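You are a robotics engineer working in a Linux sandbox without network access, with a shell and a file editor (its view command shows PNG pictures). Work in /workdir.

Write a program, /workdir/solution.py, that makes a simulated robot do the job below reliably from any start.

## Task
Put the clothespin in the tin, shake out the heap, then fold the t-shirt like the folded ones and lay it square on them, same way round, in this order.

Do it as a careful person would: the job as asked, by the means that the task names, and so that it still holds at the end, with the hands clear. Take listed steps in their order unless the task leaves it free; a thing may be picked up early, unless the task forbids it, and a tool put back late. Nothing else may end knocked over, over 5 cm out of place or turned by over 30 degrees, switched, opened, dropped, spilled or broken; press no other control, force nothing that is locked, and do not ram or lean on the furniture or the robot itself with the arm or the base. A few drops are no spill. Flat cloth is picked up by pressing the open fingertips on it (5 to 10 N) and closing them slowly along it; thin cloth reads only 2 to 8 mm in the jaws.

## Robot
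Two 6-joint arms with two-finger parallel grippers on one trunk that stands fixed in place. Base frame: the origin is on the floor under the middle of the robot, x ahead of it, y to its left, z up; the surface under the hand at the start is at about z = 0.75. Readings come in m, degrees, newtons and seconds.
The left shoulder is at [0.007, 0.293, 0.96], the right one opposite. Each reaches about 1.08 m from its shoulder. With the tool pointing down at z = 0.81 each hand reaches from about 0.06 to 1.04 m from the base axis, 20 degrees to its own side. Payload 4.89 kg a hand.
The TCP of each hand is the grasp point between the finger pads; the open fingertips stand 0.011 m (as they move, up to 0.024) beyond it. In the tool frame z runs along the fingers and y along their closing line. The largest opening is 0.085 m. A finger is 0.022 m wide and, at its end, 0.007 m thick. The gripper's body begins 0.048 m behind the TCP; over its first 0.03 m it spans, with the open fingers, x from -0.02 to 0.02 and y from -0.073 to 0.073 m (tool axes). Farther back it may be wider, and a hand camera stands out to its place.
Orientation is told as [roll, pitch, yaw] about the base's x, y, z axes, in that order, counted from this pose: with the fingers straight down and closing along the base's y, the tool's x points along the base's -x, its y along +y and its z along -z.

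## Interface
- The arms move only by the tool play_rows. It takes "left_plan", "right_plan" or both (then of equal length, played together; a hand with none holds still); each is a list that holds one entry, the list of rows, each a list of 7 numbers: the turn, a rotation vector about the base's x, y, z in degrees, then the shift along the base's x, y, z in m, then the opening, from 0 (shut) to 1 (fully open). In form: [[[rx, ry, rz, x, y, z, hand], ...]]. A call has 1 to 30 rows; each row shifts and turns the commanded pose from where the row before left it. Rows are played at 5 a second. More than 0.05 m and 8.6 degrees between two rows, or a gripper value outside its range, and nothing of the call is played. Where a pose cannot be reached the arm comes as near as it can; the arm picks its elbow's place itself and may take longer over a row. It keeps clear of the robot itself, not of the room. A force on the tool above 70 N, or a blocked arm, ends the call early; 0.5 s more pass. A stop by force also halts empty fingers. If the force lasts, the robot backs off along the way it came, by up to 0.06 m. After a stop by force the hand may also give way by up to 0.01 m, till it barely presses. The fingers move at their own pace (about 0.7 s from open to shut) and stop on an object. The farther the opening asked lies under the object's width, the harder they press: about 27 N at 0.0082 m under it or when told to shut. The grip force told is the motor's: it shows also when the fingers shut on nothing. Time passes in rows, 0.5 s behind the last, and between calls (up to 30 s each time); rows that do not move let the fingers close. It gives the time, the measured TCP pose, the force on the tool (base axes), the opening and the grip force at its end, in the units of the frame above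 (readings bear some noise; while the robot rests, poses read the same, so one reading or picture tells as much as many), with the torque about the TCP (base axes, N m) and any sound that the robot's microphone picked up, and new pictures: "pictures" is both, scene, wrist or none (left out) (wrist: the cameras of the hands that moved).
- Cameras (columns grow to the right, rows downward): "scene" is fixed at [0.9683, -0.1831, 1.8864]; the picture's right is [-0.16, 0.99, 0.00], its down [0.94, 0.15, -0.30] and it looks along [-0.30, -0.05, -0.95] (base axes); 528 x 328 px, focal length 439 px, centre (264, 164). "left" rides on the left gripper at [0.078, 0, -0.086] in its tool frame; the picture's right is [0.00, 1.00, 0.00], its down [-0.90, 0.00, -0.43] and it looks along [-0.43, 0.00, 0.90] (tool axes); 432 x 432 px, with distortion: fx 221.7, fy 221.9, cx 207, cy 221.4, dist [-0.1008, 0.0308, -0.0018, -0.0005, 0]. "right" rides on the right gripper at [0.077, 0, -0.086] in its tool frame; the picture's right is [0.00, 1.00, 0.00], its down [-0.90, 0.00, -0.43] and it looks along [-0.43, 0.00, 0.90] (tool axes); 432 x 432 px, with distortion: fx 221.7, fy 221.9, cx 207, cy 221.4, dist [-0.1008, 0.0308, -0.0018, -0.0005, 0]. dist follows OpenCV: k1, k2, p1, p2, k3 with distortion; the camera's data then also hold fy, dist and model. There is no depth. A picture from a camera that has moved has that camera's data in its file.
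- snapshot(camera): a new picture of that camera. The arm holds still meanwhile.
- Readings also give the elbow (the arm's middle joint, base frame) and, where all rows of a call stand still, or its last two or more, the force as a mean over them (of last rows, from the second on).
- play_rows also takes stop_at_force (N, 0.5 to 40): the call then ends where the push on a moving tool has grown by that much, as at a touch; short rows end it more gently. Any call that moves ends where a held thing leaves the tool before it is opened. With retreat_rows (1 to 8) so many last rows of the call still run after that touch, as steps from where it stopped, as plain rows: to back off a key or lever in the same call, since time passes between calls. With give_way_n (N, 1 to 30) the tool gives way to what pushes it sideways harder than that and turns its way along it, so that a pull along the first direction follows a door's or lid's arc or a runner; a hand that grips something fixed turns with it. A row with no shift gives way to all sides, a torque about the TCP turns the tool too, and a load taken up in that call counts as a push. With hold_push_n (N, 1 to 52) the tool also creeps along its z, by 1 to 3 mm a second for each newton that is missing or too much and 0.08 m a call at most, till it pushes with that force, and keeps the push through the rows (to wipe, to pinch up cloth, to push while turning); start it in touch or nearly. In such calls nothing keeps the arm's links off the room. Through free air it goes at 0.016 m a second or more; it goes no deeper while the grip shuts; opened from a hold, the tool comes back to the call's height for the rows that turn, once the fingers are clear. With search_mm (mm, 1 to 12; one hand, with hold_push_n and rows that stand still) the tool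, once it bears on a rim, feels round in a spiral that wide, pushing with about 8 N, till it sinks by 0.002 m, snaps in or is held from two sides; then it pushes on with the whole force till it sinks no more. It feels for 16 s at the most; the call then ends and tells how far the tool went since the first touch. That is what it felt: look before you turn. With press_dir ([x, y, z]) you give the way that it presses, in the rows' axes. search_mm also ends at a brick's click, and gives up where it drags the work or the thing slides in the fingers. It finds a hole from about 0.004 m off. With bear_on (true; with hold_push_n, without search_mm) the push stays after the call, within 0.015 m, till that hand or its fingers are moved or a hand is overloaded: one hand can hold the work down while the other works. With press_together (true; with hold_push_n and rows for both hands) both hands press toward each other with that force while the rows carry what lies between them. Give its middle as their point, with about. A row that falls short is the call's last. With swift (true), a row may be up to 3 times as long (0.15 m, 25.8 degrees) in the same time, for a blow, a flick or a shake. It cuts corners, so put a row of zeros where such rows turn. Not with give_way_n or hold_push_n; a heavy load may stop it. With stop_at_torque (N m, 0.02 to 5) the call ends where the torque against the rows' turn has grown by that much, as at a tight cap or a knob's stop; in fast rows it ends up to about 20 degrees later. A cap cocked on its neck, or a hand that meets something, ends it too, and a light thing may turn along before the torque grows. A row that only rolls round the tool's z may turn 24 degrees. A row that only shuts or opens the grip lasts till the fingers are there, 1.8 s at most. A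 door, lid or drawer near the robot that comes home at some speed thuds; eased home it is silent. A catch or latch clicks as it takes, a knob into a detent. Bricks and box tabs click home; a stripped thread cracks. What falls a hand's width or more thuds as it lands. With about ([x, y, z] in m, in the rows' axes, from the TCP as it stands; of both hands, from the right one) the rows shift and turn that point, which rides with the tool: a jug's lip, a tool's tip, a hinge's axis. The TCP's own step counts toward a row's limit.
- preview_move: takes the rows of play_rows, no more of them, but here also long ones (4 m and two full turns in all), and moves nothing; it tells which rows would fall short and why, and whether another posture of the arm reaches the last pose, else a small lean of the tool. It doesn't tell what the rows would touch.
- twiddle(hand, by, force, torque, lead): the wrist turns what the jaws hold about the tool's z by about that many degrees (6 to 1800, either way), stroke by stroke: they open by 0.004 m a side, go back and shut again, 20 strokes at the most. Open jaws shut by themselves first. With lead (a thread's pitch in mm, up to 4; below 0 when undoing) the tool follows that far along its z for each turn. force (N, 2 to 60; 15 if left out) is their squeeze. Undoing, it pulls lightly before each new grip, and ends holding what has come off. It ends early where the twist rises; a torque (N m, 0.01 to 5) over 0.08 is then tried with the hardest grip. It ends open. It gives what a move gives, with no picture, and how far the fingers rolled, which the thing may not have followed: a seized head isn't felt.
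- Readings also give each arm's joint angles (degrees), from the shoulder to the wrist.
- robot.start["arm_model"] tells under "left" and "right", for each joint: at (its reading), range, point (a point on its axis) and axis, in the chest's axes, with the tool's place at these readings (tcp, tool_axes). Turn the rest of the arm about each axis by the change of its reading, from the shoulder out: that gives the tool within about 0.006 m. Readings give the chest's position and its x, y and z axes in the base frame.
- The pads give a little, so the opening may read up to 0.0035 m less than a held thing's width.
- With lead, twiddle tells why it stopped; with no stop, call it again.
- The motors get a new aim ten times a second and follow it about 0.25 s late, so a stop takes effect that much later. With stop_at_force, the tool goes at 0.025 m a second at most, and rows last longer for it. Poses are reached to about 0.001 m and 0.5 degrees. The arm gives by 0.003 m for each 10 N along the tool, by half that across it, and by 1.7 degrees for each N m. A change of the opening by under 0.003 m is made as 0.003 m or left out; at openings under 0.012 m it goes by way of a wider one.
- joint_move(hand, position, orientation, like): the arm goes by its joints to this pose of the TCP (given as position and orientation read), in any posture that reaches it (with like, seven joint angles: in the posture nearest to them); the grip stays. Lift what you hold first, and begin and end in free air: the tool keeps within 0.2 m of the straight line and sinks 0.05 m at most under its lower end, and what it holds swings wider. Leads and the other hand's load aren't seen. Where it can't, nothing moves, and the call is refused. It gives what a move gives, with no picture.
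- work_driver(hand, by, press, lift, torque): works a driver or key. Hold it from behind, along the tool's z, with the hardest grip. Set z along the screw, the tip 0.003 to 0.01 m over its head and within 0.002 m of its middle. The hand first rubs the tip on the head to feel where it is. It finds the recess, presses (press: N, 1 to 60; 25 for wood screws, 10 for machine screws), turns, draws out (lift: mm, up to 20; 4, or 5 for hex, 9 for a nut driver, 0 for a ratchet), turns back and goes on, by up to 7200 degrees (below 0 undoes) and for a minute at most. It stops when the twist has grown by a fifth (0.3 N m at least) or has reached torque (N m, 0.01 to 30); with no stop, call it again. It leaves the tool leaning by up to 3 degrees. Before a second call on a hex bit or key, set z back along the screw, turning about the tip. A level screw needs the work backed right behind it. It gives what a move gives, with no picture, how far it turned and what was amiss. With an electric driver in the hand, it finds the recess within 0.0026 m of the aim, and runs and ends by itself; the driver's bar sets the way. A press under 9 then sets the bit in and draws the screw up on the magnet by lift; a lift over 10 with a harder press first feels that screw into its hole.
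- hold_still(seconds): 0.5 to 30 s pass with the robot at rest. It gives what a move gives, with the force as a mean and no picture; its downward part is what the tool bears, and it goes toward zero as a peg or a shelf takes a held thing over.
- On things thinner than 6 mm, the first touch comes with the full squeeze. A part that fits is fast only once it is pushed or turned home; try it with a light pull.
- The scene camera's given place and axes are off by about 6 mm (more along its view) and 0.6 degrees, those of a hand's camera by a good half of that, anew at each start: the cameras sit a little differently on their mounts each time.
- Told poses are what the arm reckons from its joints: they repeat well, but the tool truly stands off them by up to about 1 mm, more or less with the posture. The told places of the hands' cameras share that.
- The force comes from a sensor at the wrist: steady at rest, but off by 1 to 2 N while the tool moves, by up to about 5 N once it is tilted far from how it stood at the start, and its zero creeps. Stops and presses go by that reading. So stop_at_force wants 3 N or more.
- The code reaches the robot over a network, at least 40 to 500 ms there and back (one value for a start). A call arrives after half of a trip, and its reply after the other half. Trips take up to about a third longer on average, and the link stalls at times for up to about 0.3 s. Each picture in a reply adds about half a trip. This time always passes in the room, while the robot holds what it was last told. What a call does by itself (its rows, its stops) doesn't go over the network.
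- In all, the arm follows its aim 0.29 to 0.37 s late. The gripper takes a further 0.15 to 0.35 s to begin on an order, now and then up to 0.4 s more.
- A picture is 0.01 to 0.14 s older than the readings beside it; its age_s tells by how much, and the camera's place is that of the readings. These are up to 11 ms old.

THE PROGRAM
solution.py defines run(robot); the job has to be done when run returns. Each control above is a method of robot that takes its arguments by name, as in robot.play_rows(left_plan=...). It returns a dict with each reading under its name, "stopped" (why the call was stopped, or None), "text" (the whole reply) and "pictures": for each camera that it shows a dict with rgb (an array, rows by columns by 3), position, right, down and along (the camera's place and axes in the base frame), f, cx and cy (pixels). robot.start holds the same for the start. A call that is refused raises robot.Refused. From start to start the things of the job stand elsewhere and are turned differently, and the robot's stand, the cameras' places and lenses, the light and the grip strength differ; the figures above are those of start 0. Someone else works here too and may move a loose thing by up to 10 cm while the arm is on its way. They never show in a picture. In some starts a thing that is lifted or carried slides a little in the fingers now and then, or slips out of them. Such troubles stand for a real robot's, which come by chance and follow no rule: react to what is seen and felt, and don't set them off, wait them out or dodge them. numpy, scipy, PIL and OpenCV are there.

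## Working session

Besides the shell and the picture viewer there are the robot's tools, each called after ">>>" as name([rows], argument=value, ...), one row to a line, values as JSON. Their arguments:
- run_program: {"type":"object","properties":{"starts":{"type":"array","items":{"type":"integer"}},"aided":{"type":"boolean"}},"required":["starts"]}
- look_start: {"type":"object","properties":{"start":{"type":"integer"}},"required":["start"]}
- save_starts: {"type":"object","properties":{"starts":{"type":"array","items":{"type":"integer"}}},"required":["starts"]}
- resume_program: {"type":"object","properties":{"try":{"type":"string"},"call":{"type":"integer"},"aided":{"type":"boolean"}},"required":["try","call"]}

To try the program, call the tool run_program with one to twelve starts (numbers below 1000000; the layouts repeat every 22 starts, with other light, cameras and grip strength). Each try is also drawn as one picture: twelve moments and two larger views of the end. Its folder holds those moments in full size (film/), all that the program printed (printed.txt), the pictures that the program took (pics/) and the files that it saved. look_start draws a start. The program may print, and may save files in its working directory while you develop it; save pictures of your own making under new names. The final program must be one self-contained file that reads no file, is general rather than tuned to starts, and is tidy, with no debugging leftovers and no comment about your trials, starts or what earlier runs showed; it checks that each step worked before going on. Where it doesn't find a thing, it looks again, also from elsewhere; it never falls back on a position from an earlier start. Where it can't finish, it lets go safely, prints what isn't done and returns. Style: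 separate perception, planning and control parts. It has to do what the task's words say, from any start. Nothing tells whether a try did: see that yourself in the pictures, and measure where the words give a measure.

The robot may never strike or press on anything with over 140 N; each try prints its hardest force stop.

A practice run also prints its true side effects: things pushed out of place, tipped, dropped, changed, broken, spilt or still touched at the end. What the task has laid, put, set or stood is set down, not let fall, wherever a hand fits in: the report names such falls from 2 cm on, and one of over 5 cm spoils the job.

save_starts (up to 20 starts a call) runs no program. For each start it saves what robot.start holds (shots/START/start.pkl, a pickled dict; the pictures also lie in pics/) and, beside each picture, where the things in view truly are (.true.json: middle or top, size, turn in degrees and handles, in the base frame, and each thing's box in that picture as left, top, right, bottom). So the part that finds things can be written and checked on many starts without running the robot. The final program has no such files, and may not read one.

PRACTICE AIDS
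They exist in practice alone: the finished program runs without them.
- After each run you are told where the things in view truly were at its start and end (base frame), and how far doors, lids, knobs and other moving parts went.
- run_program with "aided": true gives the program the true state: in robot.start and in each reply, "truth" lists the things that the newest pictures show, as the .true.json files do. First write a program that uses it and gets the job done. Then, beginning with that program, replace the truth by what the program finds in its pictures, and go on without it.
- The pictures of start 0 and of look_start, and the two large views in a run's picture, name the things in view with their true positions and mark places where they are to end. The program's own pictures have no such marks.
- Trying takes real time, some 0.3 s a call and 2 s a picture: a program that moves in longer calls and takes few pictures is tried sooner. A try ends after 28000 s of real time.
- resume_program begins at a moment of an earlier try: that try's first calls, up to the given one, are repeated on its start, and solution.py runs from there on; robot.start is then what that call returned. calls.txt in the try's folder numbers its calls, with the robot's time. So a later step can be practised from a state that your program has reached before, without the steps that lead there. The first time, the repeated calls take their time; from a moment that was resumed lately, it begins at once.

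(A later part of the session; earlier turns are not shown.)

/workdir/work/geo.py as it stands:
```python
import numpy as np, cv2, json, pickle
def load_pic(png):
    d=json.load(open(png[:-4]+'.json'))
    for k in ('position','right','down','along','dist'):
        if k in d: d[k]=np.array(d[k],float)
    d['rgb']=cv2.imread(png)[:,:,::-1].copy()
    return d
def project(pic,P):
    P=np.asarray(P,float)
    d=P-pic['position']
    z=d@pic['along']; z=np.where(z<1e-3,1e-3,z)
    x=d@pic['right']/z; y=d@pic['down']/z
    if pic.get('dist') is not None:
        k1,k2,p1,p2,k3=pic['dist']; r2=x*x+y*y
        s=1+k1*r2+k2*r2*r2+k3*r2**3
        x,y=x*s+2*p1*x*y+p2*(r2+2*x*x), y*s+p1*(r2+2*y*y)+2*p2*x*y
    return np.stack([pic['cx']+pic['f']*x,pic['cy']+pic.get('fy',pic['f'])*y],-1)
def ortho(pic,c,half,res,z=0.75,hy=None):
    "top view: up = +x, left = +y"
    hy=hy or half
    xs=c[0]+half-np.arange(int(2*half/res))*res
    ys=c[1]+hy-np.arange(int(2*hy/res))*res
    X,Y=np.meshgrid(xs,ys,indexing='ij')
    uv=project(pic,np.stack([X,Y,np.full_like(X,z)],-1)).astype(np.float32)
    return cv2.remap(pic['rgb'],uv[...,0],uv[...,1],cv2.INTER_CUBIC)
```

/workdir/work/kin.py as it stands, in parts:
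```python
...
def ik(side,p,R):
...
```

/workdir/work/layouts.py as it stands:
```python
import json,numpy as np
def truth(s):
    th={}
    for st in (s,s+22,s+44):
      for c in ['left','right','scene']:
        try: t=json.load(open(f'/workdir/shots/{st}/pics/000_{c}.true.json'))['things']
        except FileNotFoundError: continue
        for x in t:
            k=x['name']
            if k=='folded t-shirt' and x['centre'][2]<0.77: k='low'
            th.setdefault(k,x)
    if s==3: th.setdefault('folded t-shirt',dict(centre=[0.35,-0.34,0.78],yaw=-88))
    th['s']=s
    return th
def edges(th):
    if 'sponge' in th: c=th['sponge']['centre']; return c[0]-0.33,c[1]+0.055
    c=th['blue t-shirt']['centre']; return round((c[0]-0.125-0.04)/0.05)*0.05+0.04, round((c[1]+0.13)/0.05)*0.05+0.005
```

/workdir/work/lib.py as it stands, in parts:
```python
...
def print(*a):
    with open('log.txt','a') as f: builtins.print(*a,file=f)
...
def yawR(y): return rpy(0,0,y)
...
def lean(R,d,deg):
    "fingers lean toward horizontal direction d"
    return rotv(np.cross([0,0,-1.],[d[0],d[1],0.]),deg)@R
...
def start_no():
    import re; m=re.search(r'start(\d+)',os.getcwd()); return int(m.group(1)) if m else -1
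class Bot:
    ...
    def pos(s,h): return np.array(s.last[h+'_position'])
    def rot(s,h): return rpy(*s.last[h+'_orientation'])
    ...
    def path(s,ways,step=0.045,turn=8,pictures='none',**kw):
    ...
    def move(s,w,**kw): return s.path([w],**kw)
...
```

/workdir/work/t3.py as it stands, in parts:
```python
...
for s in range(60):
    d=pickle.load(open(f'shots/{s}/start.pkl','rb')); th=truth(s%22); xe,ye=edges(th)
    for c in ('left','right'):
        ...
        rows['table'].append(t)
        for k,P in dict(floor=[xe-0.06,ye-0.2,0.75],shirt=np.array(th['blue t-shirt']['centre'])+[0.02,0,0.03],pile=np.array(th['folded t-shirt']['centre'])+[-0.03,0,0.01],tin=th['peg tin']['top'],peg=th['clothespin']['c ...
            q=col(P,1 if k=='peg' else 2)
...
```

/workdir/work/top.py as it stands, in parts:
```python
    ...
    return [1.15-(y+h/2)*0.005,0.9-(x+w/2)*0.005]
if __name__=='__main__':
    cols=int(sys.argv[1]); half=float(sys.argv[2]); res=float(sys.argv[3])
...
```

View /workdir/start0/pics/000_scene.png

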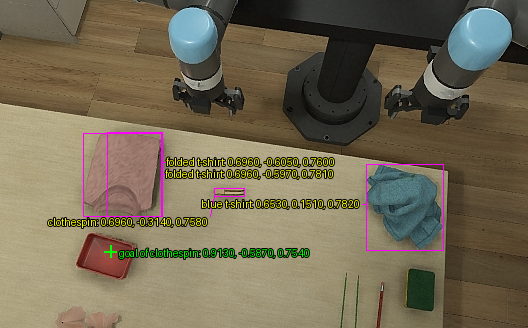

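```bash
cd /workdir; ls runs/005_start8; for d in 005_start8 006_start8 007_start8; do echo == $d; cat runs/$d/*.py 2>/dev/null; done; cut -c1-200 runs/005_start8/printed.txt | head -60; head -c 1500 runs/005_start8/calls.txt
```

```text
calls.txt
film
film.png
pics
printed.txt
solution.py
== 005_start8
import sys; sys.path.insert(0,'/workdir/work')
from lib import *
def run(robot):
    b=Bot(robot); S=start_no(); print(time.ctime())
    sh=b.shirt(); c=np.array(sh['centre'])
    A=np.array(sh['own_corners'][2]);B=np.array(sh['own_corners'][3])
    rot=np.degrees(np.arctan2(*(A-B)[1::-1]))-31.2
    peg_truth(b)
    Rz=rotv([0,0,1],rot)
    A=A+Rz@[-0.012,0.012,0]; B=B+Rz@[-0.002,-0.003,0]
    RA=yawR(-134+rot); RB=yawR(75+rot)
    b.move({'left':([A[0],A[1],0.92],RA,0.55),'right':([B[0],B[1]-0.05,0.92],RB,0.55)},pictures='wrist')
    b.move({'left':([A[0],A[1],0.88],RA,0.55),'right':([B[0],B[1],0.88],RB,0.55)})
    b.pinch({'left':(A,RA),'right':(B,RB)},pictures='wrist')
    x=c[0]+0.0; y=c[1]-0.3
    def hold(x,w,z,t=0): return {'left':([x,y+w/2,z],lean(yawR(-90),[1,0],t)),'right':([x,y-w/2,z],lean(yawR(90),[1,0],t))}
    b.path([{'left':([A[0],A[1],0.95],),'right':([B[0],B[1],0.95],)},hold(x,0.34,1.2,20)],pictures='both'); b.shirt()
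    for w in (0.40,0.44,0.47,0.50,0.52,0.54):
        b.path([hold(x,w,1.2,20),{'n':2}],pictures='none')
        f=b.last['right_mean force'][1]-b.last['left_mean force'][1]; print('tension',w,f/2)
        if f/2>1.5: break
    w-=0.015
    b.path([hold(x,w,1.2,20)],pictures='both'); b.shirt()
    b.path([hold(x,w,1.12,20),{'n':1},hold(x,w,1.2,20),{'n':1}]*2,step=0.14,pictures='both'); b.shirt()
    x0=c[0]-0.1
    if S%2==0:
        b.path([hold(x0,w,1.2,20),hold(x0+0.05,w,1.0,20),hold(x0+0.25,w,0.83,30),hold(x0+0.42,w,0.785,30)],pictures='both')
    else:
        b.path([hold(x0+0.4,w,1.15,40),hold(x0+0.35,w,1.0,20),hold(x0+0.18,w,0.85,10),hold(x0,w,0.78,0)],pictures='both')
    b.move({h:(None,None,0.5) for h in H}|{'n':2})
    b.path([{h:(b.pos(h)+[0,0,0.1],) for h in H},{'left':([x0+0.15,y+0.3,1.2],yawR(-60),1),'right':([x0+0.15,y-0.3,1.2],yawR(60),1)}],pictures='both'); b.shirt()
    print(time.ctime())
== 006_start8
import sys; sys.path.insert(0,'/workdir/work')
from lib import *
def run(robot):
    b=Bot(robot); print(time.ctime())
    L=np.array([0.62,0.079,0]); R=np.array([0.602,-0.233,0]); u=unit(L-R); v=np.array([u[1],-u[0],0])
    gl=L-0.012*u+0.02*v; gr=R+0.012*u+0.02*v
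    b.move({'left':(gl+[0,0,0.85],cam_to(u),0.55),'right':(gr+[0,0,0.85],cam_to(-u),0.55)},pictures='wrist',step=0.1,turn=16)
    b.pinch({'left':(gl,cam_to(u)),'right':(gr,cam_to(-u))},pictures='wrist')
    w=np.linalg.norm(gl-gr); y=-0.1
    def hold(x,z,t=0): return {'left':([x,y+w/2,z],lean(yawR(-90),[1,0],t)),'right':([x,y-w/2,z],lean(yawR(90),[1,0],t))}
    b.path([hold(0.66,0.95,10),hold(0.75,1.22,30)],pictures='both'); b.shirt()
    b.path([hold(0.75,1.12,30),{'n':1},hold(0.75,1.22,30),{'n':1}]*2+[{'n':3}],step=0.14,pictures='both'); b.shirt()
    b.path([hold(0.82,1.17,35),hold(0.78,1.08,30),hold(0.62,0.9,10),hold(0.5,0.81,0),hold(0.42,0.783,0)],pictures='both')
    b.path([{h:(b.pos(h)+[0,0,0.003],None,0.5) for h in H}|{'n':3},{h:(b.pos(h)+[0,0,0.1],) for h in H}])
    b.move({'left':([0.6,y+0.08,1.15],lean(yawR(0),[1,0],-20),1),'right':([0.5,y-0.45,1.1],yawR(0),1)},pictures='both',step=0.1,turn=16); b.shirt()
    print(time.ctime())
== 007_start8
import sys; sys.path.insert(0,'/workdir/work')
from lib import *
def side(b,grips,line,d,n,tilt):
    d=np.array(d,float); R=yawR(0)
    edge_pinch(b,{h:(p,d,R) for h,p in grips.items()},n=n,pictures='wrist')
    ways=[]
    for a in (30,60,90,120,150,180):
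        w={}
        for h,p in grips.items():
            r=abs(p[1]-line); t=np.radians(a)
            q=np.array([p[0],line,TABLE+0.004+0.010*a/180])+d*r*np.cos(t)+UP*0.8*r*np.sin(t)
            Rr=lean(R,d,tilt*a/180)
            w[h]=(at_tip(q,Rr),Rr)
        ways.append(w)
    b.path(ways,step=0.025,pictures='wrist')
    b.path([{h:(b.pos(h)-d*0.008+UP*0.004,None,0.3) for h in grips}|{'n':3},{h:(b.pos(h)-d*0.03+UP*0.04,) for h in grips},{h:(b.pos(h)+UP*0.1,) for h in grips}])
def run(robot):
    b=Bot(robot); print(time.ctime())
    b.move({'left':([0.70,0.15,0.95],yawR(0)),'right':([0.42,-0.1,0.95],yawR(0))},step=0.12,turn=20)
    side(b,{'left':[0.70,0.08],'right':[0.425,0.03]},-0.012,[0,1,0],4,35)
    look(b,0.62,-0.1)
    b.move({'right':([0.70,-0.35,0.95],yawR(0)),'left':([0.42,-0.1,0.95],yawR(0))},step=0.12,turn=20)
    side(b,{'right':[0.68,-0.28],'left':[0.425,-0.235]},-0.192,[0,-1,0],1,0)
    look(b,0.62,-0.1)
    print(time.ctime())
Fri Dec 25 15:30:39 2026
   SHIRT [[0.511, 0.166, 0.751], [0.504, 0.238, 0.751], [0.607, 0.293, 0.751], [0.43, 0.191, 0.751]] neck [0.532, 0.328, 0.755] open 0.21 top 0.861
#1 2.7 w2 r 10 [0.5237, -0.1089, 0.7771] [0.0, -0.1, 43.0] [-0.2, 0.0, 0.2] 0.0433 
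#2 4.5 w2 r 3 [0.5237, -0.1093, 0.7776] [0.0, -0.2, 42.9] [0.1, 0.1, -0.1] 0.0168 
#3 8.0 w8 r 14 [0.7544, -0.4534, 0.7829] [-0.1, 0.3, 89.8] [0.0, 0.4, 0.3] 0.0168 
#4 9.6 w1 r 2 [0.7542, -0.4532, 0.7827] [0.0, 0.3, 90.3] [0.1, -0.1, 0.3] 0.03 
#5 10.8 w1 r 3 [0.7538, -0.453, 0.8799] [-0.1, 0.3, 90.3] [-0.1, -0.4, -0.3] 0.03 
#6 15.8 w5 l 17 [0.5945, 0.3055, 0.9195] [-0.1, 0.0, -135.0] [-0.5, -0.3, 1.0] 0.0473 
#6 15.8 w5 r 17 [0.4278, 0.1386, 0.9207] [0.1, 0.1, 73.7] [0.0, -0.3, 0.1] 0.0468 
#7 16.9 w1 l 2 [0.5953, 0.3047, 0.8808] [-0.2, -0.1, -135.5] [-0.2, 0.5, 0.7] 0.0473 
#7 16.9 w1 r 2 [0.4278, 0.187, 0.8799] [-0.2, 0.0, 73.7] [0.1, 0.1, 0.2] 0.0468 
#8 18.4 w8 l 4 [0.5958, 0.3057, 0.7741] [0.4, 0.0, -135.5] [-1.8, -0.4, 13.6] 0.0451 
#8 18.4 w8 r 4 [0.4301, 0.1883, 0.7753] [-0.5, -0.5, 73.7] [1.6, -2.6, 12.0] 0.0456 
#9 27.0 w86 l 7 [0.5963, 0.3055, 0.7763] [0.8, 0.4, -135.1] [-0.1, 0.8, 22.9] 0.0088 
#9 27.0 w86 r 7 [0.4252, 0.1906, 0.778] [-0.4, -0.6, 73.9] [-4.8, 0.9, 25.8] 0.0053 
#10 31.0 w38 l 15 [0.507, 0.1146, 1.1899] [19.5, -0.2, -90.2] [-1.2, -0.5, 0.1] 0.0048 
#10 31.0 w38 r 15 [0.5089, -0.2271, 1.188] [-19.4, 0.2, 89.6] [0.2, 0.8, -0.3] 0.0053 
   SHIRT [[0.513, -0.222, 0.892], [0.53, 0.064, 0.91], [0.516, 0.113, 1.166], [0.516, -0.224, 1.164]] neck [0.51, -0.06, 1.039] open 0.16 top 1.185
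#11 32.4 w10 l 3 [0.508, 0.1448, 1.1993] [20.0, 0.1, -90.3] [-0.2, -1.2, -0.3] 0.0048 
#11 32.4 w10 r 3 [0.5087, -0.2543, 1.1995] [-20.0, 0.1, 90.2] [-0.1, 2.1, 0.2] 0.0053 
tension 0.4 1.145
#12 33.6 w11 l 3 [0.5075, 0.1636, 1.2009] [20.0, -0.3, -90.0] [-0.9, -7.3, 0.1] 0.0048 
#12 33.6 w11 r 3 [0.5074, -0.2738, 1.2004] [-20.0, -0.2, 90.4] [-0.1, 8.1, -0.2] 0.0053 
tension 0.44 7.01
#13 34.5 w8 l 1 [0.5085, 0.1582, 1.2003] [20.0, -0.1, -90.0] [-1.2, -3.8, -0.1] 0.0048 
#13 34.5 w8 r 1 [0.5082, -0.2684, 1.2003] [-20.2, 0.0, 89.5] [0.4, 5.1, 0.2] 0.0053 
   SHIRT [[0.54, -0.21, 0.928], [0.522, 0.077, 0.946], [0.518, 0.157, 1.177], [0.516, -0.265, 1.177]] neck [0.514, -0.07, 1.084] open 0.15 top 1.195
#14 36.9 w21 l 8 [0.5076, 0.1575, 1.1998] [20.0, -0.1, -90.0] [-0.6, -4.8, -0.7] 0.0048 
#14 36.9 w21 r 8 [0.5075, -0.2681, 1.1992] [-19.8, 0.0, 90.1] [0.2, 4.8, -0.5] 0.0053 
   SHIRT [[0.535, -0.214, 0.925], [0.532, 0.067, 0.932], [0.517, 0.156, 1.176], [0.515, -0.265, 1.176]] neck [0.513, -0.071, 1.081] open 0.15 top 1.195
#15 41.3 w37 l 18 [0.8273, 0.1576, 0.786] [30.0, 0.4, -90.0] [-1.6, -4.0, 0.1] 0.0048 
#15 41.3 w37 r 18 [0.828, -0.2664, 0.7868] [-30.0, 0.2, 90.3] [-0.3, 4.7, 0.6] 0.0053 
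#16 43.8 w16 l 2 [0.8274, 0.1582, 0.7856] [29.9, 0.2, -90.0] [-1.0, 0.0, 0.5] 0.0428 
#16 43.8 w16 r 2 [0.8281, -0.2664, 0.7864] [-30.0, 0.2, 90.3] [0.5, 0.8, 0.9] 0.042 
#17 47.0 w9 l 13 [0.5592, 0.2455, 1.1987] [0.4, 0.1, -59.7] [0.7, 0.4, -0.6] 0.0853 
#17 47.0 w9 r 13 [0.5583, -0.3563, 1.1991] [-0.3, 0.1, 59.4] [0.1, 0.0, 0.0] 0.0853 
   SHIRT [[0.602, -0.233, 0.752], [0.62, 0.079, 0.758], [0.843, 0.117, 0.756], [0.827, -0.267, 0.758]] neck [0.747, -0.077, 0.756] open 0.61 top 0.79
Fri Dec 25 15:35:03 2026
1 2.7 s play_rows
2 4.5 s play_rows
3 8.0 s play_rows
4 9.6 s play_rows
5 10.8 s play_rows
6 15.8 s play_rows
7 16.9 s play_rows
8 18.4 s play_rows
9 27.0 s play_rows
10 31.0 s play_rows
11 32.4 s play_rows
12 33.6 s play_rows
13 34.5 s play_rows
14 36.9 s play_rows
15 41.3 s play_rows
16 43.8 s play_rows
17 47.0 s play_rows
```

```bash
cd /workdir; python3 - <<'E'
import sys; sys.path.insert(0,'work')
from layouts import *
import pickle
for s in range(22):
    th=truth(s); xe,ye=edges(th)
    d=pickle.load(open(f'shots/{s}/start.pkl','rb'))
    f=lambda k,key='centre':(np.round(th[k].get(key,th[k].get('top')),3).tolist()[:2], round(th[k].get('yaw',0))) if k in th else None
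    print(s,round(xe,2),round(ye,3),'heap',f('blue t-shirt')[0] if 'blue t-shirt' in th else None,'pile',f('folded t-shirt'),'peg',f('clothespin'),'tin',f('peg tin','top'),np.round(d['left_position'],2),np.round(d['right_position'],2))
print(d.keys())
E
```

```text
0 0.54 0.255 heap [0.653, 0.151] pile ([0.696, -0.597], -87) peg ([0.696, -0.314], -82) tin ([0.913, -0.587], -97) [0.56 0.07 1.08] [ 0.57 -0.36  1.01]
1 0.49 0.105 heap [0.644, -0.066] pile ([0.66, -0.756], -89) peg ([0.676, -0.416], 114) tin ([0.867, -0.736], -91) [0.56 0.06 1.04] [ 0.46 -0.39  1.1 ]
2 0.49 0.405 heap [0.642, 0.311] pile ([0.653, -0.455], -87) peg ([0.665, -0.111], -148) tin ([0.868, -0.422], -77) [0.66 0.31 1.07] [ 0.57 -0.26  1.1 ]
3 0.19 0.505 heap [0.319, 0.332] pile ([0.352, -0.376], -81) peg ([0.339, -0.027], -178) tin ([0.568, -0.342], -79) [0.52 0.48 1.12] [ 0.59 -0.1   1.05]
4 0.19 0.705 heap [0.297, 0.602] pile ([0.349, -0.218], -94) peg ([0.363, 0.117], 118) tin ([0.554, -0.137], -88) [0.51 0.56 1.05] [0.56 0.   1.03]
5 0.34 0.555 heap [0.459, 0.399] pile ([0.513, -0.322], -88) peg ([0.476, 0.046], 74) tin ([0.71, -0.3], -90) [0.57 0.54 1.03] [ 0.56 -0.04  1.07]
6 0.39 0.305 heap [0.538, 0.208] pile ([0.557, -0.611], -83) peg ([0.55, -0.242], 107) tin ([0.755, -0.545], -92) [0.54 0.15 1.06] [ 0.6  -0.32  1.08]
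7 0.39 0.405 heap [0.519, 0.247] pile ([0.561, -0.478], -86) peg ([0.558, -0.155], -164) tin ([0.765, -0.46], -96) [0.63 0.2  1.09] [ 0.53 -0.28  1.02]
8 0.39 0.405 heap [0.508, 0.245] pile ([0.552, -0.513], -83) peg ([0.524, -0.11], 43) tin ([0.754, -0.453], -90) [0.53 0.17 1.03] [ 0.66 -0.29  1.08]
9 0.34 0.855 heap [0.479, 0.763] pile ([0.506, -0.065], -85) peg ([0.488, 0.305], 102) tin ([0.711, 0.053], -91) [0.4  0.44 1.06] [0.47 0.02 1.11]
10 0.54 0.355 heap [0.669, 0.162] pile ([0.691, -0.535], -89) peg ([0.725, -0.177], 77) tin ([0.908, -0.502], -90) [0.52 0.2  1.1 ] [ 0.56 -0.3   1.09]
11 0.59 0.355 heap [0.713, 0.232] pile ([0.748, -0.482], -85) peg ([0.766, -0.137], -111) tin ([0.962, -0.431], -93) [0.56 0.27 1.03] [ 0.63 -0.32  1.06]
12 0.34 0.355 heap [0.457, 0.254] pile ([0.506, -0.544], -87) peg ([0.508, -0.189], 140) tin ([0.711, -0.501], -93) [0.68 0.29 1.03] [ 0.55 -0.27  1.03]
13 0.44 0.355 heap [0.592, 0.205] pile ([0.601, -0.563], -83) peg ([0.629, -0.221], -104) tin ([0.815, -0.473], -81) [0.62 0.19 1.02] [ 0.51 -0.24  1.1 ]
14 0.29 0.405 heap [0.4, 0.307] pile ([0.454, -0.475], -87) peg ([0.43, -0.148], -93) tin ([0.658, -0.435], -87) [0.66 0.23 1.07] [ 0.6  -0.21  1.09]
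15 0.44 0.455 heap [0.558, 0.277] pile ([0.601, -0.344], -82) peg ([0.627, -0.093], 98) tin ([0.814, -0.408], -85) [0.64 0.32 1.02] [ 0.55 -0.25  1.04]
16 0.49 0.505 heap [0.598, 0.355] pile ([0.644, -0.341], -87) peg ([0.671, -0.03], -22) tin ([0.857, -0.327], -89) [0.5  0.26 1.04] [ 0.54 -0.13  1.04]
17 0.44 0.455 heap [0.546, 0.352] pile ([0.601, -0.438], -88) peg ([0.586, -0.092], -92) tin ([0.815, -0.361], -95) [0.52 0.22 1.11] [ 0.52 -0.2   1.04]
18 0.49 0.505 heap [0.603, 0.37] pile ([0.65, -0.32], -94) peg ([0.64, -0.034], 44) tin ([0.857, -0.342], -92) [0.67 0.42 1.06] [ 0.55 -0.11  1.1 ]
19 0.39 0.505 heap [0.52, 0.316] pile ([0.546, -0.368], -92) peg ([0.52, -0.049], -2) tin ([0.757, -0.349], -95) [0.54 0.28 1.07] [ 0.63 -0.19  1.1 ]
20 0.29 0.905 heap [0.401, 0.773] pile ([0.447, 0.009], -83) peg ([0.441, 0.399], -19) tin ([0.664, 0.12], -93) [0.36 0.55 1.03] [0.56 0.01 1.09]
21 0.39 0.355 heap [0.518, 0.18] pile ([0.553, -0.428], -86) peg ([0.554, -0.205], -13) tin ([0.769, -0.456], -91) [0.66 0.28 1.09] [ 0.62 -0.39  1.09]
dict_keys(['stopped', 'text', 't', 'left_position', 'left_orientation', 'left_force', 'left_torque', 'left_opening', 'left_finger_force', 'left_joint angles', 'left_elbow', 'right_position', 'right_orientation', 'right_force', 'right_torque', 'right_opening', 'right_finger_force', 'right_joint angles', 'right_elbow', 'chest position', 'chest axes', 'pictures', 'arm_model'])
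```

```bash
cd /workdir; python3 work/top.py 3 0.27 0.0015 runs/005_start8/pics/020_left.png runs/006_start8/pics/032_left.png runs/007_start8/pics/058_left.png runs/008_start8/pics/070_left.png runs/009_start8/pics/086_right.png runs/011_start8/pics/082_right.png; python3 - <<'E'
import json,glob,collections
c=collections.Counter(); ex={}
for f in glob.glob('/workdir/shots/*/pics/*.true.json'):
    for t in json.load(open(f))['things']:
        c[t['name']]+=1; ex[t['name']]=t
print(c)
for k,v in ex.items(): print(v)
E
```

```text
Counter({'folded t-shirt': 315, 'rose stem': 204, 'clothespin': 180, 'peg tin': 180, 'blue t-shirt': 180, 'sponge': 144, 'paper offcut': 132, 'pencil': 129, 'tin': 120, 'wide three-petal cone': 48, 'paper square': 24, 'narrow three-petal cone': 24, 'flattened three-petal cone': 21, 'paper calyx': 15, 'glue gun trigger': 9, 'glue dish': 6, 'glue gun switch': 6, 'hot glue stick': 3, 'glue gun': 3})
{'name': 'clothespin', 'centre': [0.508, -0.189, 0.758], 'size': [0.081, 0.017, 0.016], 'yaw': 140.0, 'tilt': 0, 'foot_top_z': [0.75, 0.766], 'box': [11, 99, 40, 141]}
{'name': 'peg tin', 'top': [0.711, -0.501, 0.754], 'size': [0.119, 0.084], 'yaw': -93.0}
{'name': 'blue t-shirt', 'centre': [0.457, 0.254, 0.782], 'corners': [[0.582, 0.281, 0.758], [0.518, 0.345, 0.752], [0.347, 0.202, 0.753], [0.39, 0.164, 0.754]], 'top_z': 0.861, 'own_corners': [[0.448, 0.176, 0.751], [0.453, 0.248, 0.751], [0.563, 0.286, 0.751], [0.372, 0.214, 0.751]], 'lies_open': 0.21, 'neck': [0.494, 0.333, 0.755], 'box': [211, 3, 336, 160]}
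{'name': 'sponge', 'centre': [0.67, 0.3, 0.766], 'corners': [[0.715, 0.27, 0.779], [0.715, 0.33, 0.753], [0.625, 0.33, 0.753], [0.625, 0.27, 0.753]], 'top_z': 0.782, 'box': [263, 179, 304, 228]}
{'name': 'wide three-petal cone', 'centre': [0.932, -0.504, 0.768], 'corners': [[0.958, -0.498, 0.754], [0.896, -0.47, 0.766], [0.896, -0.526, 0.75], [0.918, -0.548, 0.776]], 'top_z': 0.817, 'own_corners': [[0.896, -0.47, 0.766], [0.904, -0.543, 0.759], [0.923, -0.543, 0.78], [0.957, -0.498, 0.753]], 'lies_open': 0.49, 'box': [-22, 285, 7, 316]}
{'name': 'tin', 'centre': [0.711, -0.501, 0.767], 'size': [0.125, 0.09, 0.035], 'yaw': -93.0, 'tilt': 0, 'foot_top_z': [0.75, 0.785]}
{'name': 'flattened three-petal cone', 'centre': [1.008, -0.414, 0.762], 'corners': [[1.06, -0.458, 0.755], [1.003, -0.391, 0.754], [0.97, -0.425, 0.765], [1.012, -0.458, 0.75]], 'top_z': 0.803, 'own_corners': [[1.001, -0.393, 0.751], [0.974, -0.442, 0.75], [1.06, -0.458, 0.755], [1.005, -0.392, 0.753]], 'lies_open': 0.62, 'box': [25, 307, 46, 331]}
{'name': 'pencil', 'centre': [0.75, 0.21, 0.754], 'size': [0.172, 0.008, 0.008], 'yaw': -2.0, 'tilt': 0, 'foot_top_z': [0.75, 0.758], 'box': [231, 198, 241, 268]}
{'name': 'paper offcut', 'centre': [0.801, 0.283, 0.75], 'corners': [[0.82, 0.308, 0.75], [0.818, 0.309, 0.75], [0.797, 0.253, 0.75], [0.8, 0.252, 0.75]], 'top_z': 0.75, 'own_corners': [[0.781, 0.29, 0.75], [0.797, 0.253, 0.75], [0.8, 0.252, 0.75], [0.82, 0.308, 0.75]], 'lies_open': 1.0, 'box': [251, 246, 275, 260]}
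{'name': 'paper calyx', 'centre': [0.86, -0.04, 0.766], 'corners': [[0.89, -0.044, 0.75], [0.873, -0.013, 0.75], [0.838, -0.019, 0.75], [0.834, -0.054, 0.75]], 'top_z': 0.776, 'own_corners': [[0.838, -0.019, 0.75], [0.834, -0.054, 0.75], [0.865, -0.07, 0.75], [0.873, -0.013, 0.75]], 'lies_open': 1.0, 'box': [20, 256, 36, 273]}
{'name': 'paper square', 'centre': [0.72, 0.36, 0.751], 'corners': [[0.773, 0.314, 0.75], [0.766, 0.413, 0.751], [0.667, 0.406, 0.75], [0.674, 0.307, 0.751]], 'top_z': 0.752, 'own_corners': [[0.667, 0.406, 0.75], [0.674, 0.307, 0.751], [0.773, 0.314, 0.75], [0.766, 0.413, 0.751]], 'lies_open': 1.0, 'box': [87, 243, 142, 283]}
{'name': 'glue dish', 'centre': [0.86, 0.045, 0.768], 'size': [0.076, 0.076, 0.036], 'yaw': -90.0, 'tilt': 0, 'foot_top_z': [0.75, 0.786], 'box': [45, 294, 83, 326]}
{'name': 'rose stem', 'centre': [0.78, 0.12, 0.752], 'size': [0.25, 0.003, 0.003], 'yaw': 0.0, 'tilt': 9, 'foot_top_z': [0.75, 0.754], 'box': [193, 194, 197, 288]}
{'name': 'narrow three-petal cone', 'centre': [0.929, -0.586, 0.777], 'corners': [[0.967, -0.578, 0.753], [0.941, -0.551, 0.75], [0.89, -0.574, 0.751], [0.938, -0.627, 0.751]], 'top_z': 0.808, 'own_corners': [[0.903, -0.557, 0.752], [0.917, -0.624, 0.752], [0.954, -0.614, 0.752], [0.959, -0.559, 0.751]], 'lies_open': 0.67}
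{'name': 'folded t-shirt', 'centre': [0.507, -0.551, 0.76], 'size': [0.189, 0.229, 0.021], 'yaw': -89.0, 'tilt': 0, 'foot_top_z': [0.748, 0.772]}
{'name': 'glue gun trigger', 'centre': [1.07, 0.258, 0.836], 'moves': 'slides', 'axis': [0.0, 1.0, 0.0], 'now': -0.0, 'shut_open': [0.0, 0.012], 'box': [179, 348, 196, 370]}
{'name': 'glue gun switch', 'centre': [0.92, 0.45, 0.903], 'moves': 'slides', 'axis': [0.0, -1.0, 0.0], 'now': 0.0, 'shut_open': [0.0, 0.009], 'box': [208, 331, 213, 337]}
{'name': 'hot glue stick', 'centre': [0.92, 0.504, 0.878], 'moves': 'slides', 'axis': [0.0, -1.0, 0.0], 'now': 0.0, 'shut_open': [0.0, 0.07], 'box': [222, 322, 252, 327]}
{'name': 'glue gun', 'centre': [1.07, 0.245, 0.825], 'size': [0.161, 0.052, 0.15], 'yaw': -90.0, 'tilt': 0, 'foot_top_z': [0.75, 0.9], 'box': [140, 322, 220, 384]}
```

View /workdir/work/o.png

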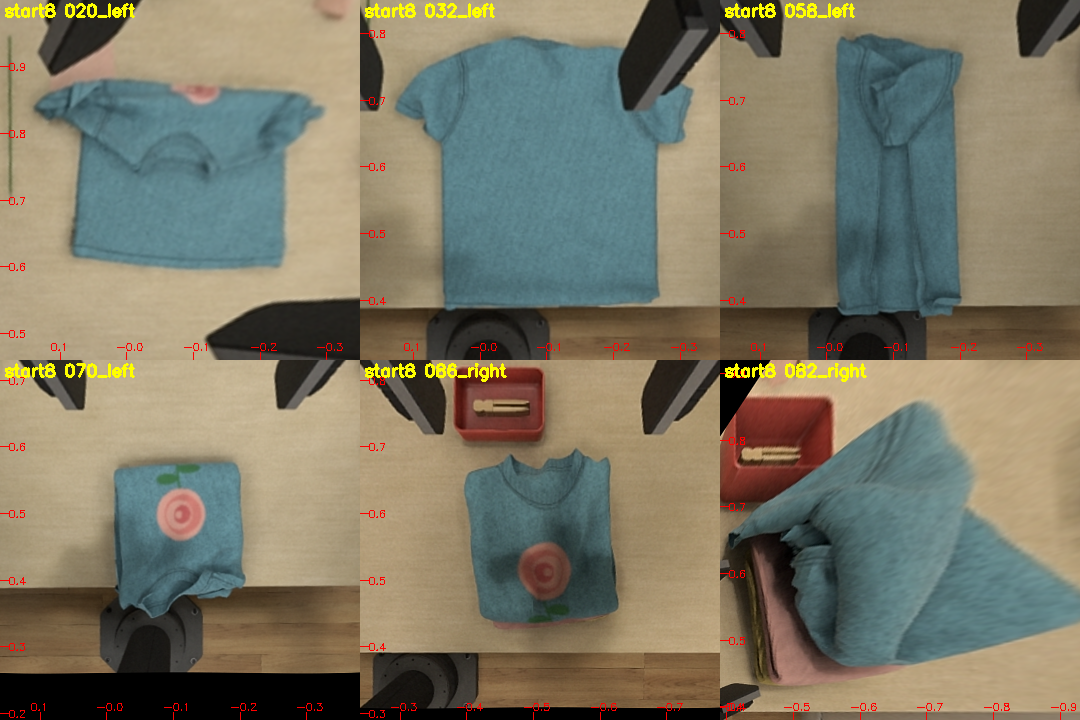

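```bash
cd /workdir; cat > work/clutter.py <<'E'
import sys; sys.path.insert(0,'/workdir/work')
from layouts import *
import glob,cv2,json
def outline(t):
    if 'corners' in t: return np.array(t['corners'])[:,:2]
    if 'size' in t:
        c=np.array(t.get('centre',t.get('top')))[:2]; a=np.radians(t['yaw']); u=np.array([np.cos(a),np.sin(a)]); v=np.array([-u[1],u[0]])
        l,w=t['size'][0]/2,t['size'][1]/2
        return np.array([c+u*l+v*w,c+u*l-v*w,c-u*l-v*w,c-u*l+v*w])
def things(s):
    out={}
    for st in (s,s+22,s+44):
        for f in glob.glob(f'/workdir/shots/{st}/pics/*.true.json'):
            for t in json.load(open(f))['things']:
                o=outline(t)
                if o is not None: out[(t['name'],tuple(np.round(o.mean(0),2)))]=o
    return out
if __name__=='__main__':
    im=np.full((560,900,3),255,np.uint8); k=700
    for s in range(22):
        xe,ye=edges(truth(s))
        for (n,_),o in things(s).items():
            col={'blue t-shirt':(255,0,0),'folded t-shirt':(200,100,255),'tin':(0,0,255),'clothespin':(0,150,200),'rose stem':(0,150,0),'paper offcut':(0,0,0)}.get(n,(120,120,120))
            if n=='peg tin': continue
            p=np.stack([40-(o[:,1]-ye)*k,540-(o[:,0]-xe)*k],1).astype(np.int32)
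            cv2.polylines(im,[p],True,col)
    for v in np.arange(0,1.25,0.1):
        cv2.putText(im,'%.1f'%-v,(int(40+v*k)-12,555),0,0.4,(0,0,0)); cv2.putText(im,'%.1f'%v,(2,int(540-v*k)+4),0,0.4,(0,0,0))
    cv2.imwrite('/workdir/work/o.png',im)
E
python3 work/clutter.py
```

```text
(no output)
```

View /workdir/work/o.png

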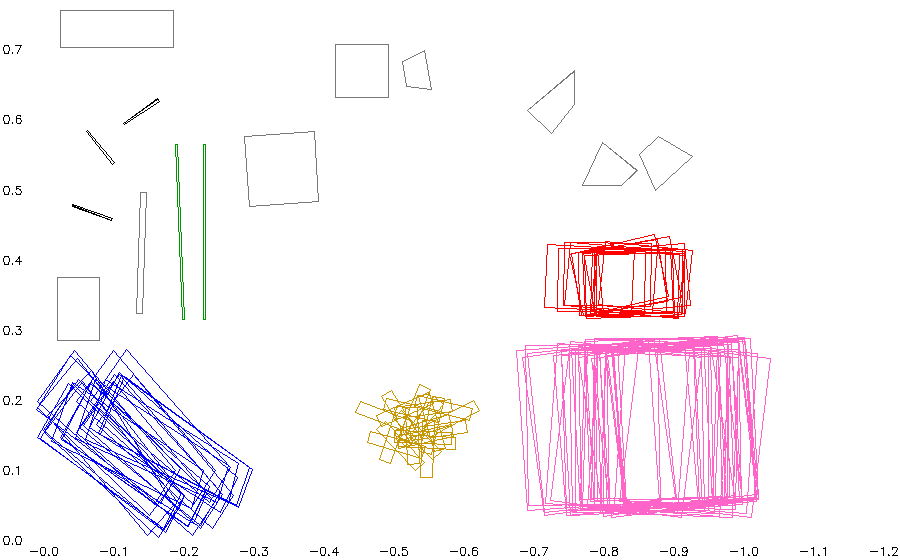

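```bash
cd /workdir; cat > solution.py <<'E'
import sys; sys.path.insert(0,'/workdir/work')
from lib import *
import pickle
def run(robot):
    b=Bot(robot); S=start_no(); rng=np.random.default_rng(S)
    b.move({'left':([0.55,0.45,1.1],yawR(0),0.5),'right':([0.55,-0.45,1.1],yawR(0),0.5)},step=0.12,turn=20)
    out=[]; t=time.time()
    def prev(tg):
        pl={}
        for h,(p,R) in tg.items():
            v=Rot.from_matrix(R@b.rot(h).T).as_rotvec(degrees=True); d=np.array(p)-b.pos(h)
            pl[h+'_plan']=[[[*map(float,v/2),*map(float,d/2),0.5]]*2]
        try: r=robot.preview_move(**pl)
        except robot.Refused as e: r={'text':'REFUSED '+str(e)}
        out.append((tg,r['text'])); 
        if len(out)<6: print(r)
    while time.time()-t<200 and len(out)<700:
        if S%3==0:
            r=rng.uniform(0.15,0.48); a=np.radians(rng.uniform(-100,50)); z=rng.choice([0.78,0.83,0.95,1.1,1.22])
            p=np.array([0.06+r*np.cos(a),0.42+r*np.sin(a),z])
            if p[0]<0.17: continue
            l=rng.uniform(0,40); la=rng.uniform(0,6.28)
            prev({'left':(p,lean(yawR(rng.uniform(-120,120)),[np.cos(la),np.sin(la)],l))})
        elif S%3==1:
            p=np.array([rng.uniform(0.17,0.45),rng.uniform(0.0,0.6),rng.choice([0.78,0.83,0.95,1.1,1.22])])
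            l=rng.uniform(0,45); la=rng.normal(1.3,0.8); R=lean(yawR(rng.uniform(-50,150)),[np.cos(la),np.sin(la)],l)
            if ik('right',p,R)[1]>0.81: continue
            prev({'right':(p,R),'left':(np.array([0.6,0.85,1.1]),yawR(0))})
        else:
            c=np.array([rng.uniform(0.3,0.85),rng.uniform(-0.3,0.3),0.79]); a=rng.uniform(-1.7,1.7); w=rng.uniform(0.1,0.33)
            e=np.array([np.sin(a),np.cos(a),0]); tg={}
            for h,s in(('left',1),('right',-1)):
                l=rng.uniform(0,30); la=rng.uniform(0,6.28)
                tg[h]=(c+s*e*w/2,lean(yawR(-s*rng.uniform(-60,150)),[np.cos(la),np.sin(la)],l))
            if any(not 0.3<ik(h,*tg[h])[1]<0.81 for h in H): continue
            prev(tg)
    pickle.dump(out,open('probe.pkl','wb')); print(len(out),time.time()-t, robot.start['arm_model']['left']['range'])
E
```

```text
(no output)
```

>>> run_program(starts=[3,4,2])

```text
start 3: the program ran to its end; ended at 146 s after 701 calls; force stops 0; side effects: none; picture: runs/012_start3/film.png
truly, at the start (base frame, m): clothespin middle [0.339, -0.027, 0.758], turned -178.0 degrees; peg tin top [0.568, -0.342, 0.754], turned -79.0 degrees; blue t-shirt middle [0.319, 0.332, 0.782], its own corners (two of the hem, then the upper outer ends) [[0.346, 0.257, 0.751], [0.318, 0.325, 0.751], [0.4, 0.407, 0.751], [0.261, 0.258, 0.751]], the middle of its top edge [0.317, 0.419, 0.755], 21% lying open; sponge middle [0.52, 0.45, 0.766]; wide three-petal cone middle [0.732, -0.304, 0.768], its own corners [[0.697, -0.27, 0.766], [0.704, -0.343, 0.759], [0.723, -0.343, 0.78], [0.758, -0.298, 0.753]], 49% lying open; tin middle [0.568, -0.342, 0.767], turned -79.0 degrees; flattened three-petal cone middle [0.809, -0.214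, 0.762], its own corners [[0.801, -0.193, 0.751], [0.774, -0.242, 0.75], [0.86, -0.258, 0.755], [0.805, -0.192, 0.753]], 62% lying open; pencil middle [0.6, 0.36, 0.754], turned -2.0 degrees; paper offcut middle [0.651, 0.433, 0.75], its own corners [[0.631, 0.44, 0.75], [0.647, 0.403, 0.75], [0.65, 0.402, 0.75], [0.67, 0.458, 0.75]], 100% lying open; paper calyx middle [0.86, -0.04, 0.766], its own corners [[0.838, -0.019, 0.75], [0.834, -0.054, 0.75], [0.865, -0.07, 0.75], [0.873, -0.013, 0.75]], 100% lying open; paper square middle [0.72, 0.16, 0.751], its own corners [[0.667, 0.206, 0.75], [0.674, 0.107, 0.751], [0.773, 0.113, 0.75], [0.766, 0.213, 0.751]], 100% lying open; glue dish middle [0.86, 0.045, 0.768], turned -90.0 degrees; rose stem middle [0.63, 0.305, 0.752], turned 2.0 degrees; narrow three-petal cone middle [0.729, -0.386, 0.777], its own corners [[0.703, -0.357, 0.752], [0.717, -0.424, 0.752], [0.754, -0.414, 0.752], [0.759, -0.359, 0.751]], 67% lying open; rose stem middle [0.63, 0.27, 0.752], turned 0.0 degrees; paper offcut middle [0.757, 0.412, 0.75], its own corners [[0.727, 0.401, 0.75], [0.729, 0.398, 0.75], [0.77, 0.396, 0.75], [0.773, 0.439, 0.75]], 100% lying open
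truly, at the end (base frame, m): clothespin middle [0.339, -0.027, 0.758], turned -178.0 degrees; peg tin top [0.568, -0.342, 0.754], turned -79.0 degrees; blue t-shirt middle [0.319, 0.332, 0.782], its own corners (two of the hem, then the upper outer ends) [[0.346, 0.257, 0.751], [0.318, 0.325, 0.751], [0.4, 0.407, 0.751], [0.261, 0.258, 0.751]], the middle of its top edge [0.317, 0.419, 0.755], 21% lying open; sponge middle [0.52, 0.45, 0.766]; tin middle [0.568, -0.342, 0.767], turned -79.0 degrees; pencil middle [0.6, 0.36, 0.754], turned -2.0 degrees; paper offcut middle [0.651, 0.433, 0.75], its own corners [[0.631, 0.44, 0.75], [0.647, 0.403, 0.75], [0.65, 0.402, 0.75], [0.67, 0.458, 0.75]], 100% lying open; narrow three-petal cone middle [0.729, -0.386, 0.777], its own corners [[0.703, -0.357, 0.752], [0.717, -0.424, 0.752], [0.754, -0.414, 0.752], [0.759, -0.359, 0.751]], 67% lying open; folded t-shirt middle [0.352, -0.376, 0.781], turned -81.0 degrees; rose stem middle [0.63, 0.305, 0.752], turned 2.0 degrees; folded t-shirt middle [0.354, -0.379, 0.76], turned -84.0 degrees; rose stem middle [0.63, 0.27, 0.752], turned 0.0 degrees; wide three-petal cone middle [0.732, -0.304, 0.768], its own corners [[0.697, -0.27, 0.766], [0.704, -0.343, 0.759], [0.723, -0.343, 0.78], [0.758, -0.298, 0.753]], 49% lying open; paper offcut middle [0.757, 0.412, 0.75], its own corners [[0.727, 0.401, 0.75], [0.729, 0.398, 0.75], [0.77, 0.396, 0.75], [0.773, 0.439, 0.75]], 100% lying open; glue nozzle middle [0.78, -0.745, 0.919], turned to 120.0 degrees (shut 0.0, open 120.0); wide two-petal cone middle [0.796, -0.436, 0.761], its own corners [[0.766, -0.428, 0.773], [0.786, -0.463, 0.751], [0.797, -0.47, 0.765], [0.814, -0.421, 0.754]], 47% lying open
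truly, parts that move: glue gun switch slides from 0 (shut) to 9 (open) mm: 0 at the start, 0 to 0 on the way, 0 at the end; glue nozzle turns from 0 (shut) to 120 (open) degrees: 120 at the start, 120 to 120 on the way, 120 at the end

start 4: the program ran to its end; ended at 156 s after 455 calls; force stops 0; side effects: none; picture: runs/012_start4/film.png
truly, at the start (base frame, m): clothespin middle [0.363, 0.117, 0.758], turned 118.0 degrees; peg tin top [0.554, -0.137, 0.754], turned -88.0 degrees; blue t-shirt middle [0.297, 0.602, 0.782], its own corners (two of the hem, then the upper outer ends) [[0.306, 0.524, 0.751], [0.293, 0.596, 0.751], [0.392, 0.657, 0.751], [0.223, 0.543, 0.751]], the middle of its top edge [0.314, 0.687, 0.755], 21% lying open; sponge middle [0.52, 0.65, 0.766]; tin middle [0.554, -0.137, 0.767], turned -88.0 degrees; pencil middle [0.6, 0.56, 0.754], turned -2.0 degrees; rose stem middle [0.63, 0.505, 0.752], turned 2.0 degrees; wide three-petal cone middle [0.732, -0.103, 0.768], its own corners [[0.697, -0.07, 0.766], [0.705, -0.143, 0.759], [0.723, -0.143, 0.78], [0.758, -0.097, 0.753]], 49% lying open; rose stem middle [0.63, 0.47, 0.752], turned 0.0 degrees; paper offcut middle [0.651, 0.633, 0.75], its own corners [[0.631, 0.641, 0.75], [0.647, 0.603, 0.75], [0.65, 0.602, 0.75], [0.67, 0.658, 0.75]], 100% lying open; narrow three-petal cone middle [0.729, -0.186, 0.777], its own corners [[0.703, -0.157, 0.752], [0.717, -0.224, 0.752], [0.754, -0.214, 0.752], [0.76, -0.159, 0.751]], 67% lying open; flattened three-petal cone middle [0.809, -0.014, 0.762], its own corners [[0.801, 0.008, 0.751], [0.774, -0.042, 0.75], [0.86, -0.058, 0.755], [0.805, 0.008, 0.753]], 62% lying open; paper offcut middle [0.756,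 0.612, 0.75], its own corners [[0.727, 0.601, 0.75], [0.729, 0.598, 0.75], [0.77, 0.596, 0.75], [0.773, 0.639, 0.75]], 100% lying open; folded t-shirt middle [0.349, -0.218, 0.781], turned -94.0 degrees; paper square middle [0.72, 0.36, 0.751], its own corners [[0.667, 0.406, 0.75], [0.674, 0.307, 0.751], [0.773, 0.314, 0.75], [0.766, 0.413, 0.751]], 100% lying open; folded t-shirt middle [0.347, -0.231, 0.76], turned -97.0 degrees
truly, at the end (base frame, m): clothespin middle [0.363, 0.117, 0.758], turned 118.0 degrees; peg tin top [0.554, -0.137, 0.754], turned -88.0 degrees; blue t-shirt middle [0.297, 0.602, 0.782], its own corners (two of the hem, then the upper outer ends) [[0.306, 0.524, 0.751], [0.293, 0.596, 0.751], [0.392, 0.657, 0.751], [0.223, 0.543, 0.751]], the middle of its top edge [0.314, 0.687, 0.755], 21% lying open; rose stem middle [0.63, 0.47, 0.752], turned 0.0 degrees; rose stem middle [0.63, 0.505, 0.752], turned 2.0 degrees; pencil middle [0.6, 0.56, 0.754], turned -2.0 degrees; glue bottle middle [0.78, -0.545, 0.827], turned -128.0 degrees; sponge middle [0.52, 0.65, 0.766]; paper square middle [0.72, 0.36, 0.751], its own corners [[0.667, 0.406, 0.75], [0.674, 0.307, 0.751], [0.773, 0.314, 0.75], [0.766, 0.413, 0.751]], 100% lying open; paper offcut middle [0.651, 0.633, 0.75], its own corners [[0.631, 0.641, 0.75], [0.647, 0.603, 0.75], [0.65, 0.602, 0.75], [0.67, 0.658, 0.75]], 100% lying open; paper offcut middle [0.756, 0.612, 0.75], its own corners [[0.727, 0.601, 0.75], [0.729, 0.598, 0.75], [0.77, 0.596, 0.75], [0.773, 0.639, 0.75]], 100% lying open; folded t-shirt middle [0.349, -0.218, 0.781], turned -94.0 degrees; paper bud middle [0.82, -0.369, 0.754], its own corners [[0.804, -0.358, 0.755], [0.802, -0.372, 0.755], [0.835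, -0.375, 0.752], [0.836, -0.371, 0.752]], 100% lying open

start 2: the program ran to its end; ended at 129 s after 656 calls; force stops 0; side effects: none; picture: runs/012_start2/film.png
truly, at the start (base frame, m): clothespin middle [0.665, -0.111, 0.758], turned -148.0 degrees; peg tin top [0.868, -0.422, 0.754], turned -77.0 degrees; blue t-shirt middle [0.642, 0.311, 0.782], its own corners (two of the hem, then the upper outer ends) [[0.645, 0.232, 0.751], [0.638, 0.304, 0.751], [0.741, 0.358, 0.751], [0.564, 0.258, 0.751]], the middle of its top edge [0.666, 0.394, 0.755], 20% lying open; sponge middle [0.82, 0.35, 0.766]; folded t-shirt middle [0.653, -0.455, 0.781], turned -87.0 degrees; pencil middle [0.9, 0.26, 0.754], turned -2.0 degrees; folded t-shirt middle [0.655, -0.461, 0.76], turned -89.0 degrees; paper offcut middle [0.951, 0.333, 0.75], its own corners [[0.931, 0.34, 0.75], [0.947, 0.303, 0.75], [0.95, 0.302, 0.75], [0.97, 0.358, 0.75]], 100% lying open; rose stem middle [0.93, 0.205, 0.752], turned 2.0 degrees; rose stem middle [0.93, 0.17, 0.752], turned 0.0 degrees
truly, at the end (base frame, m): clothespin middle [0.665, -0.111, 0.758], turned -148.0 degrees; peg tin top [0.868, -0.422, 0.754], turned -77.0 degrees; blue t-shirt middle [0.642, 0.311, 0.782], its own corners (two of the hem, then the upper outer ends) [[0.645, 0.232, 0.751], [0.638, 0.304, 0.751], [0.741, 0.358, 0.751], [0.564, 0.258, 0.751]], the middle of its top edge [0.666, 0.394, 0.755], 20% lying open; folded t-shirt middle [0.653, -0.455, 0.781], turned -87.0 degrees; folded t-shirt middle [0.655, -0.461, 0.76], turned -89.0 degrees; sponge middle [0.82, 0.35, 0.766]
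```

```bash
cd /workdir; for d in $(ls -d runs/* | tail -3); do echo $d; cut -c1-700 $d/log.txt | tail -n +3; done
```

```text
runs/012_start2
{'stopped': None, 'text': 'every row is in reach', 'every row is in reach': '', 'pictures': {}}
{'stopped': None, 'text': 'every row is in reach', 'every row is in reach': '', 'pictures': {}}
{'stopped': None, 'text': 'every row is in reach', 'every row is in reach': '', 'pictures': {}}
{'stopped': None, 'text': 'every row is in reach', 'every row is in reach': '', 'pictures': {}}
{'stopped': None, 'text': 'every row is in reach', 'every row is in reach': '', 'pictures': {}}
655 200.13161063194275 [[-170.0, 170.0], [-95.0, 112.0], [0.0, 0.0], [2.0, 164.0], [-66.0, 273.0], [-170.0, 170.0], [-175.0, 175.0]]
runs/012_start3
{'stopped': None, 'text': 'every row is in reach', 'every row is in reach': '', 'pictures': {}}
{'stopped': None, 'text': 'every row is in reach', 'every row is in reach': '', 'pictures': {}}
{'stopped': None, 'text': 'every row is in reach', 'every row is in reach': '', 'pictures': {}}
{'stopped': None, 'text': 'every row is in reach', 'every row is in reach': '', 'pictures': {}}
{'stopped': None, 'text': 'every row is in reach', 'every row is in reach': '', 'pictures': {}}
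700 171.57968831062317 [[-170.0, 170.0], [-95.0, 112.0], [0.0, 0.0], [2.0, 164.0], [-66.0, 273.0], [-170.0, 170.0], [-175.0, 175.0]]
runs/012_start4
{'stopped': None, 'text': 'every row is in reach', 'every row is in reach': '', 'pictures': {}}
{'stopped': None, 'text': 'every row is in reach', 'every row is in reach': '', 'pictures': {}}
{'stopped': None, 'text': 'every row is in reach', 'every row is in reach': '', 'pictures': {}}
{'stopped': None, 'text': 'every row is in reach', 'every row is in reach': '', 'pictures': {}}
{'stopped': None, 'text': 'every row is in reach', 'every row is in reach': '', 'pictures': {}}
454 200.34985947608948 [[-170.0, 170.0], [-95.0, 112.0], [0.0, 0.0], [2.0, 164.0], [-66.0, 273.0], [-170.0, 170.0], [-175.0, 175.0]]
```

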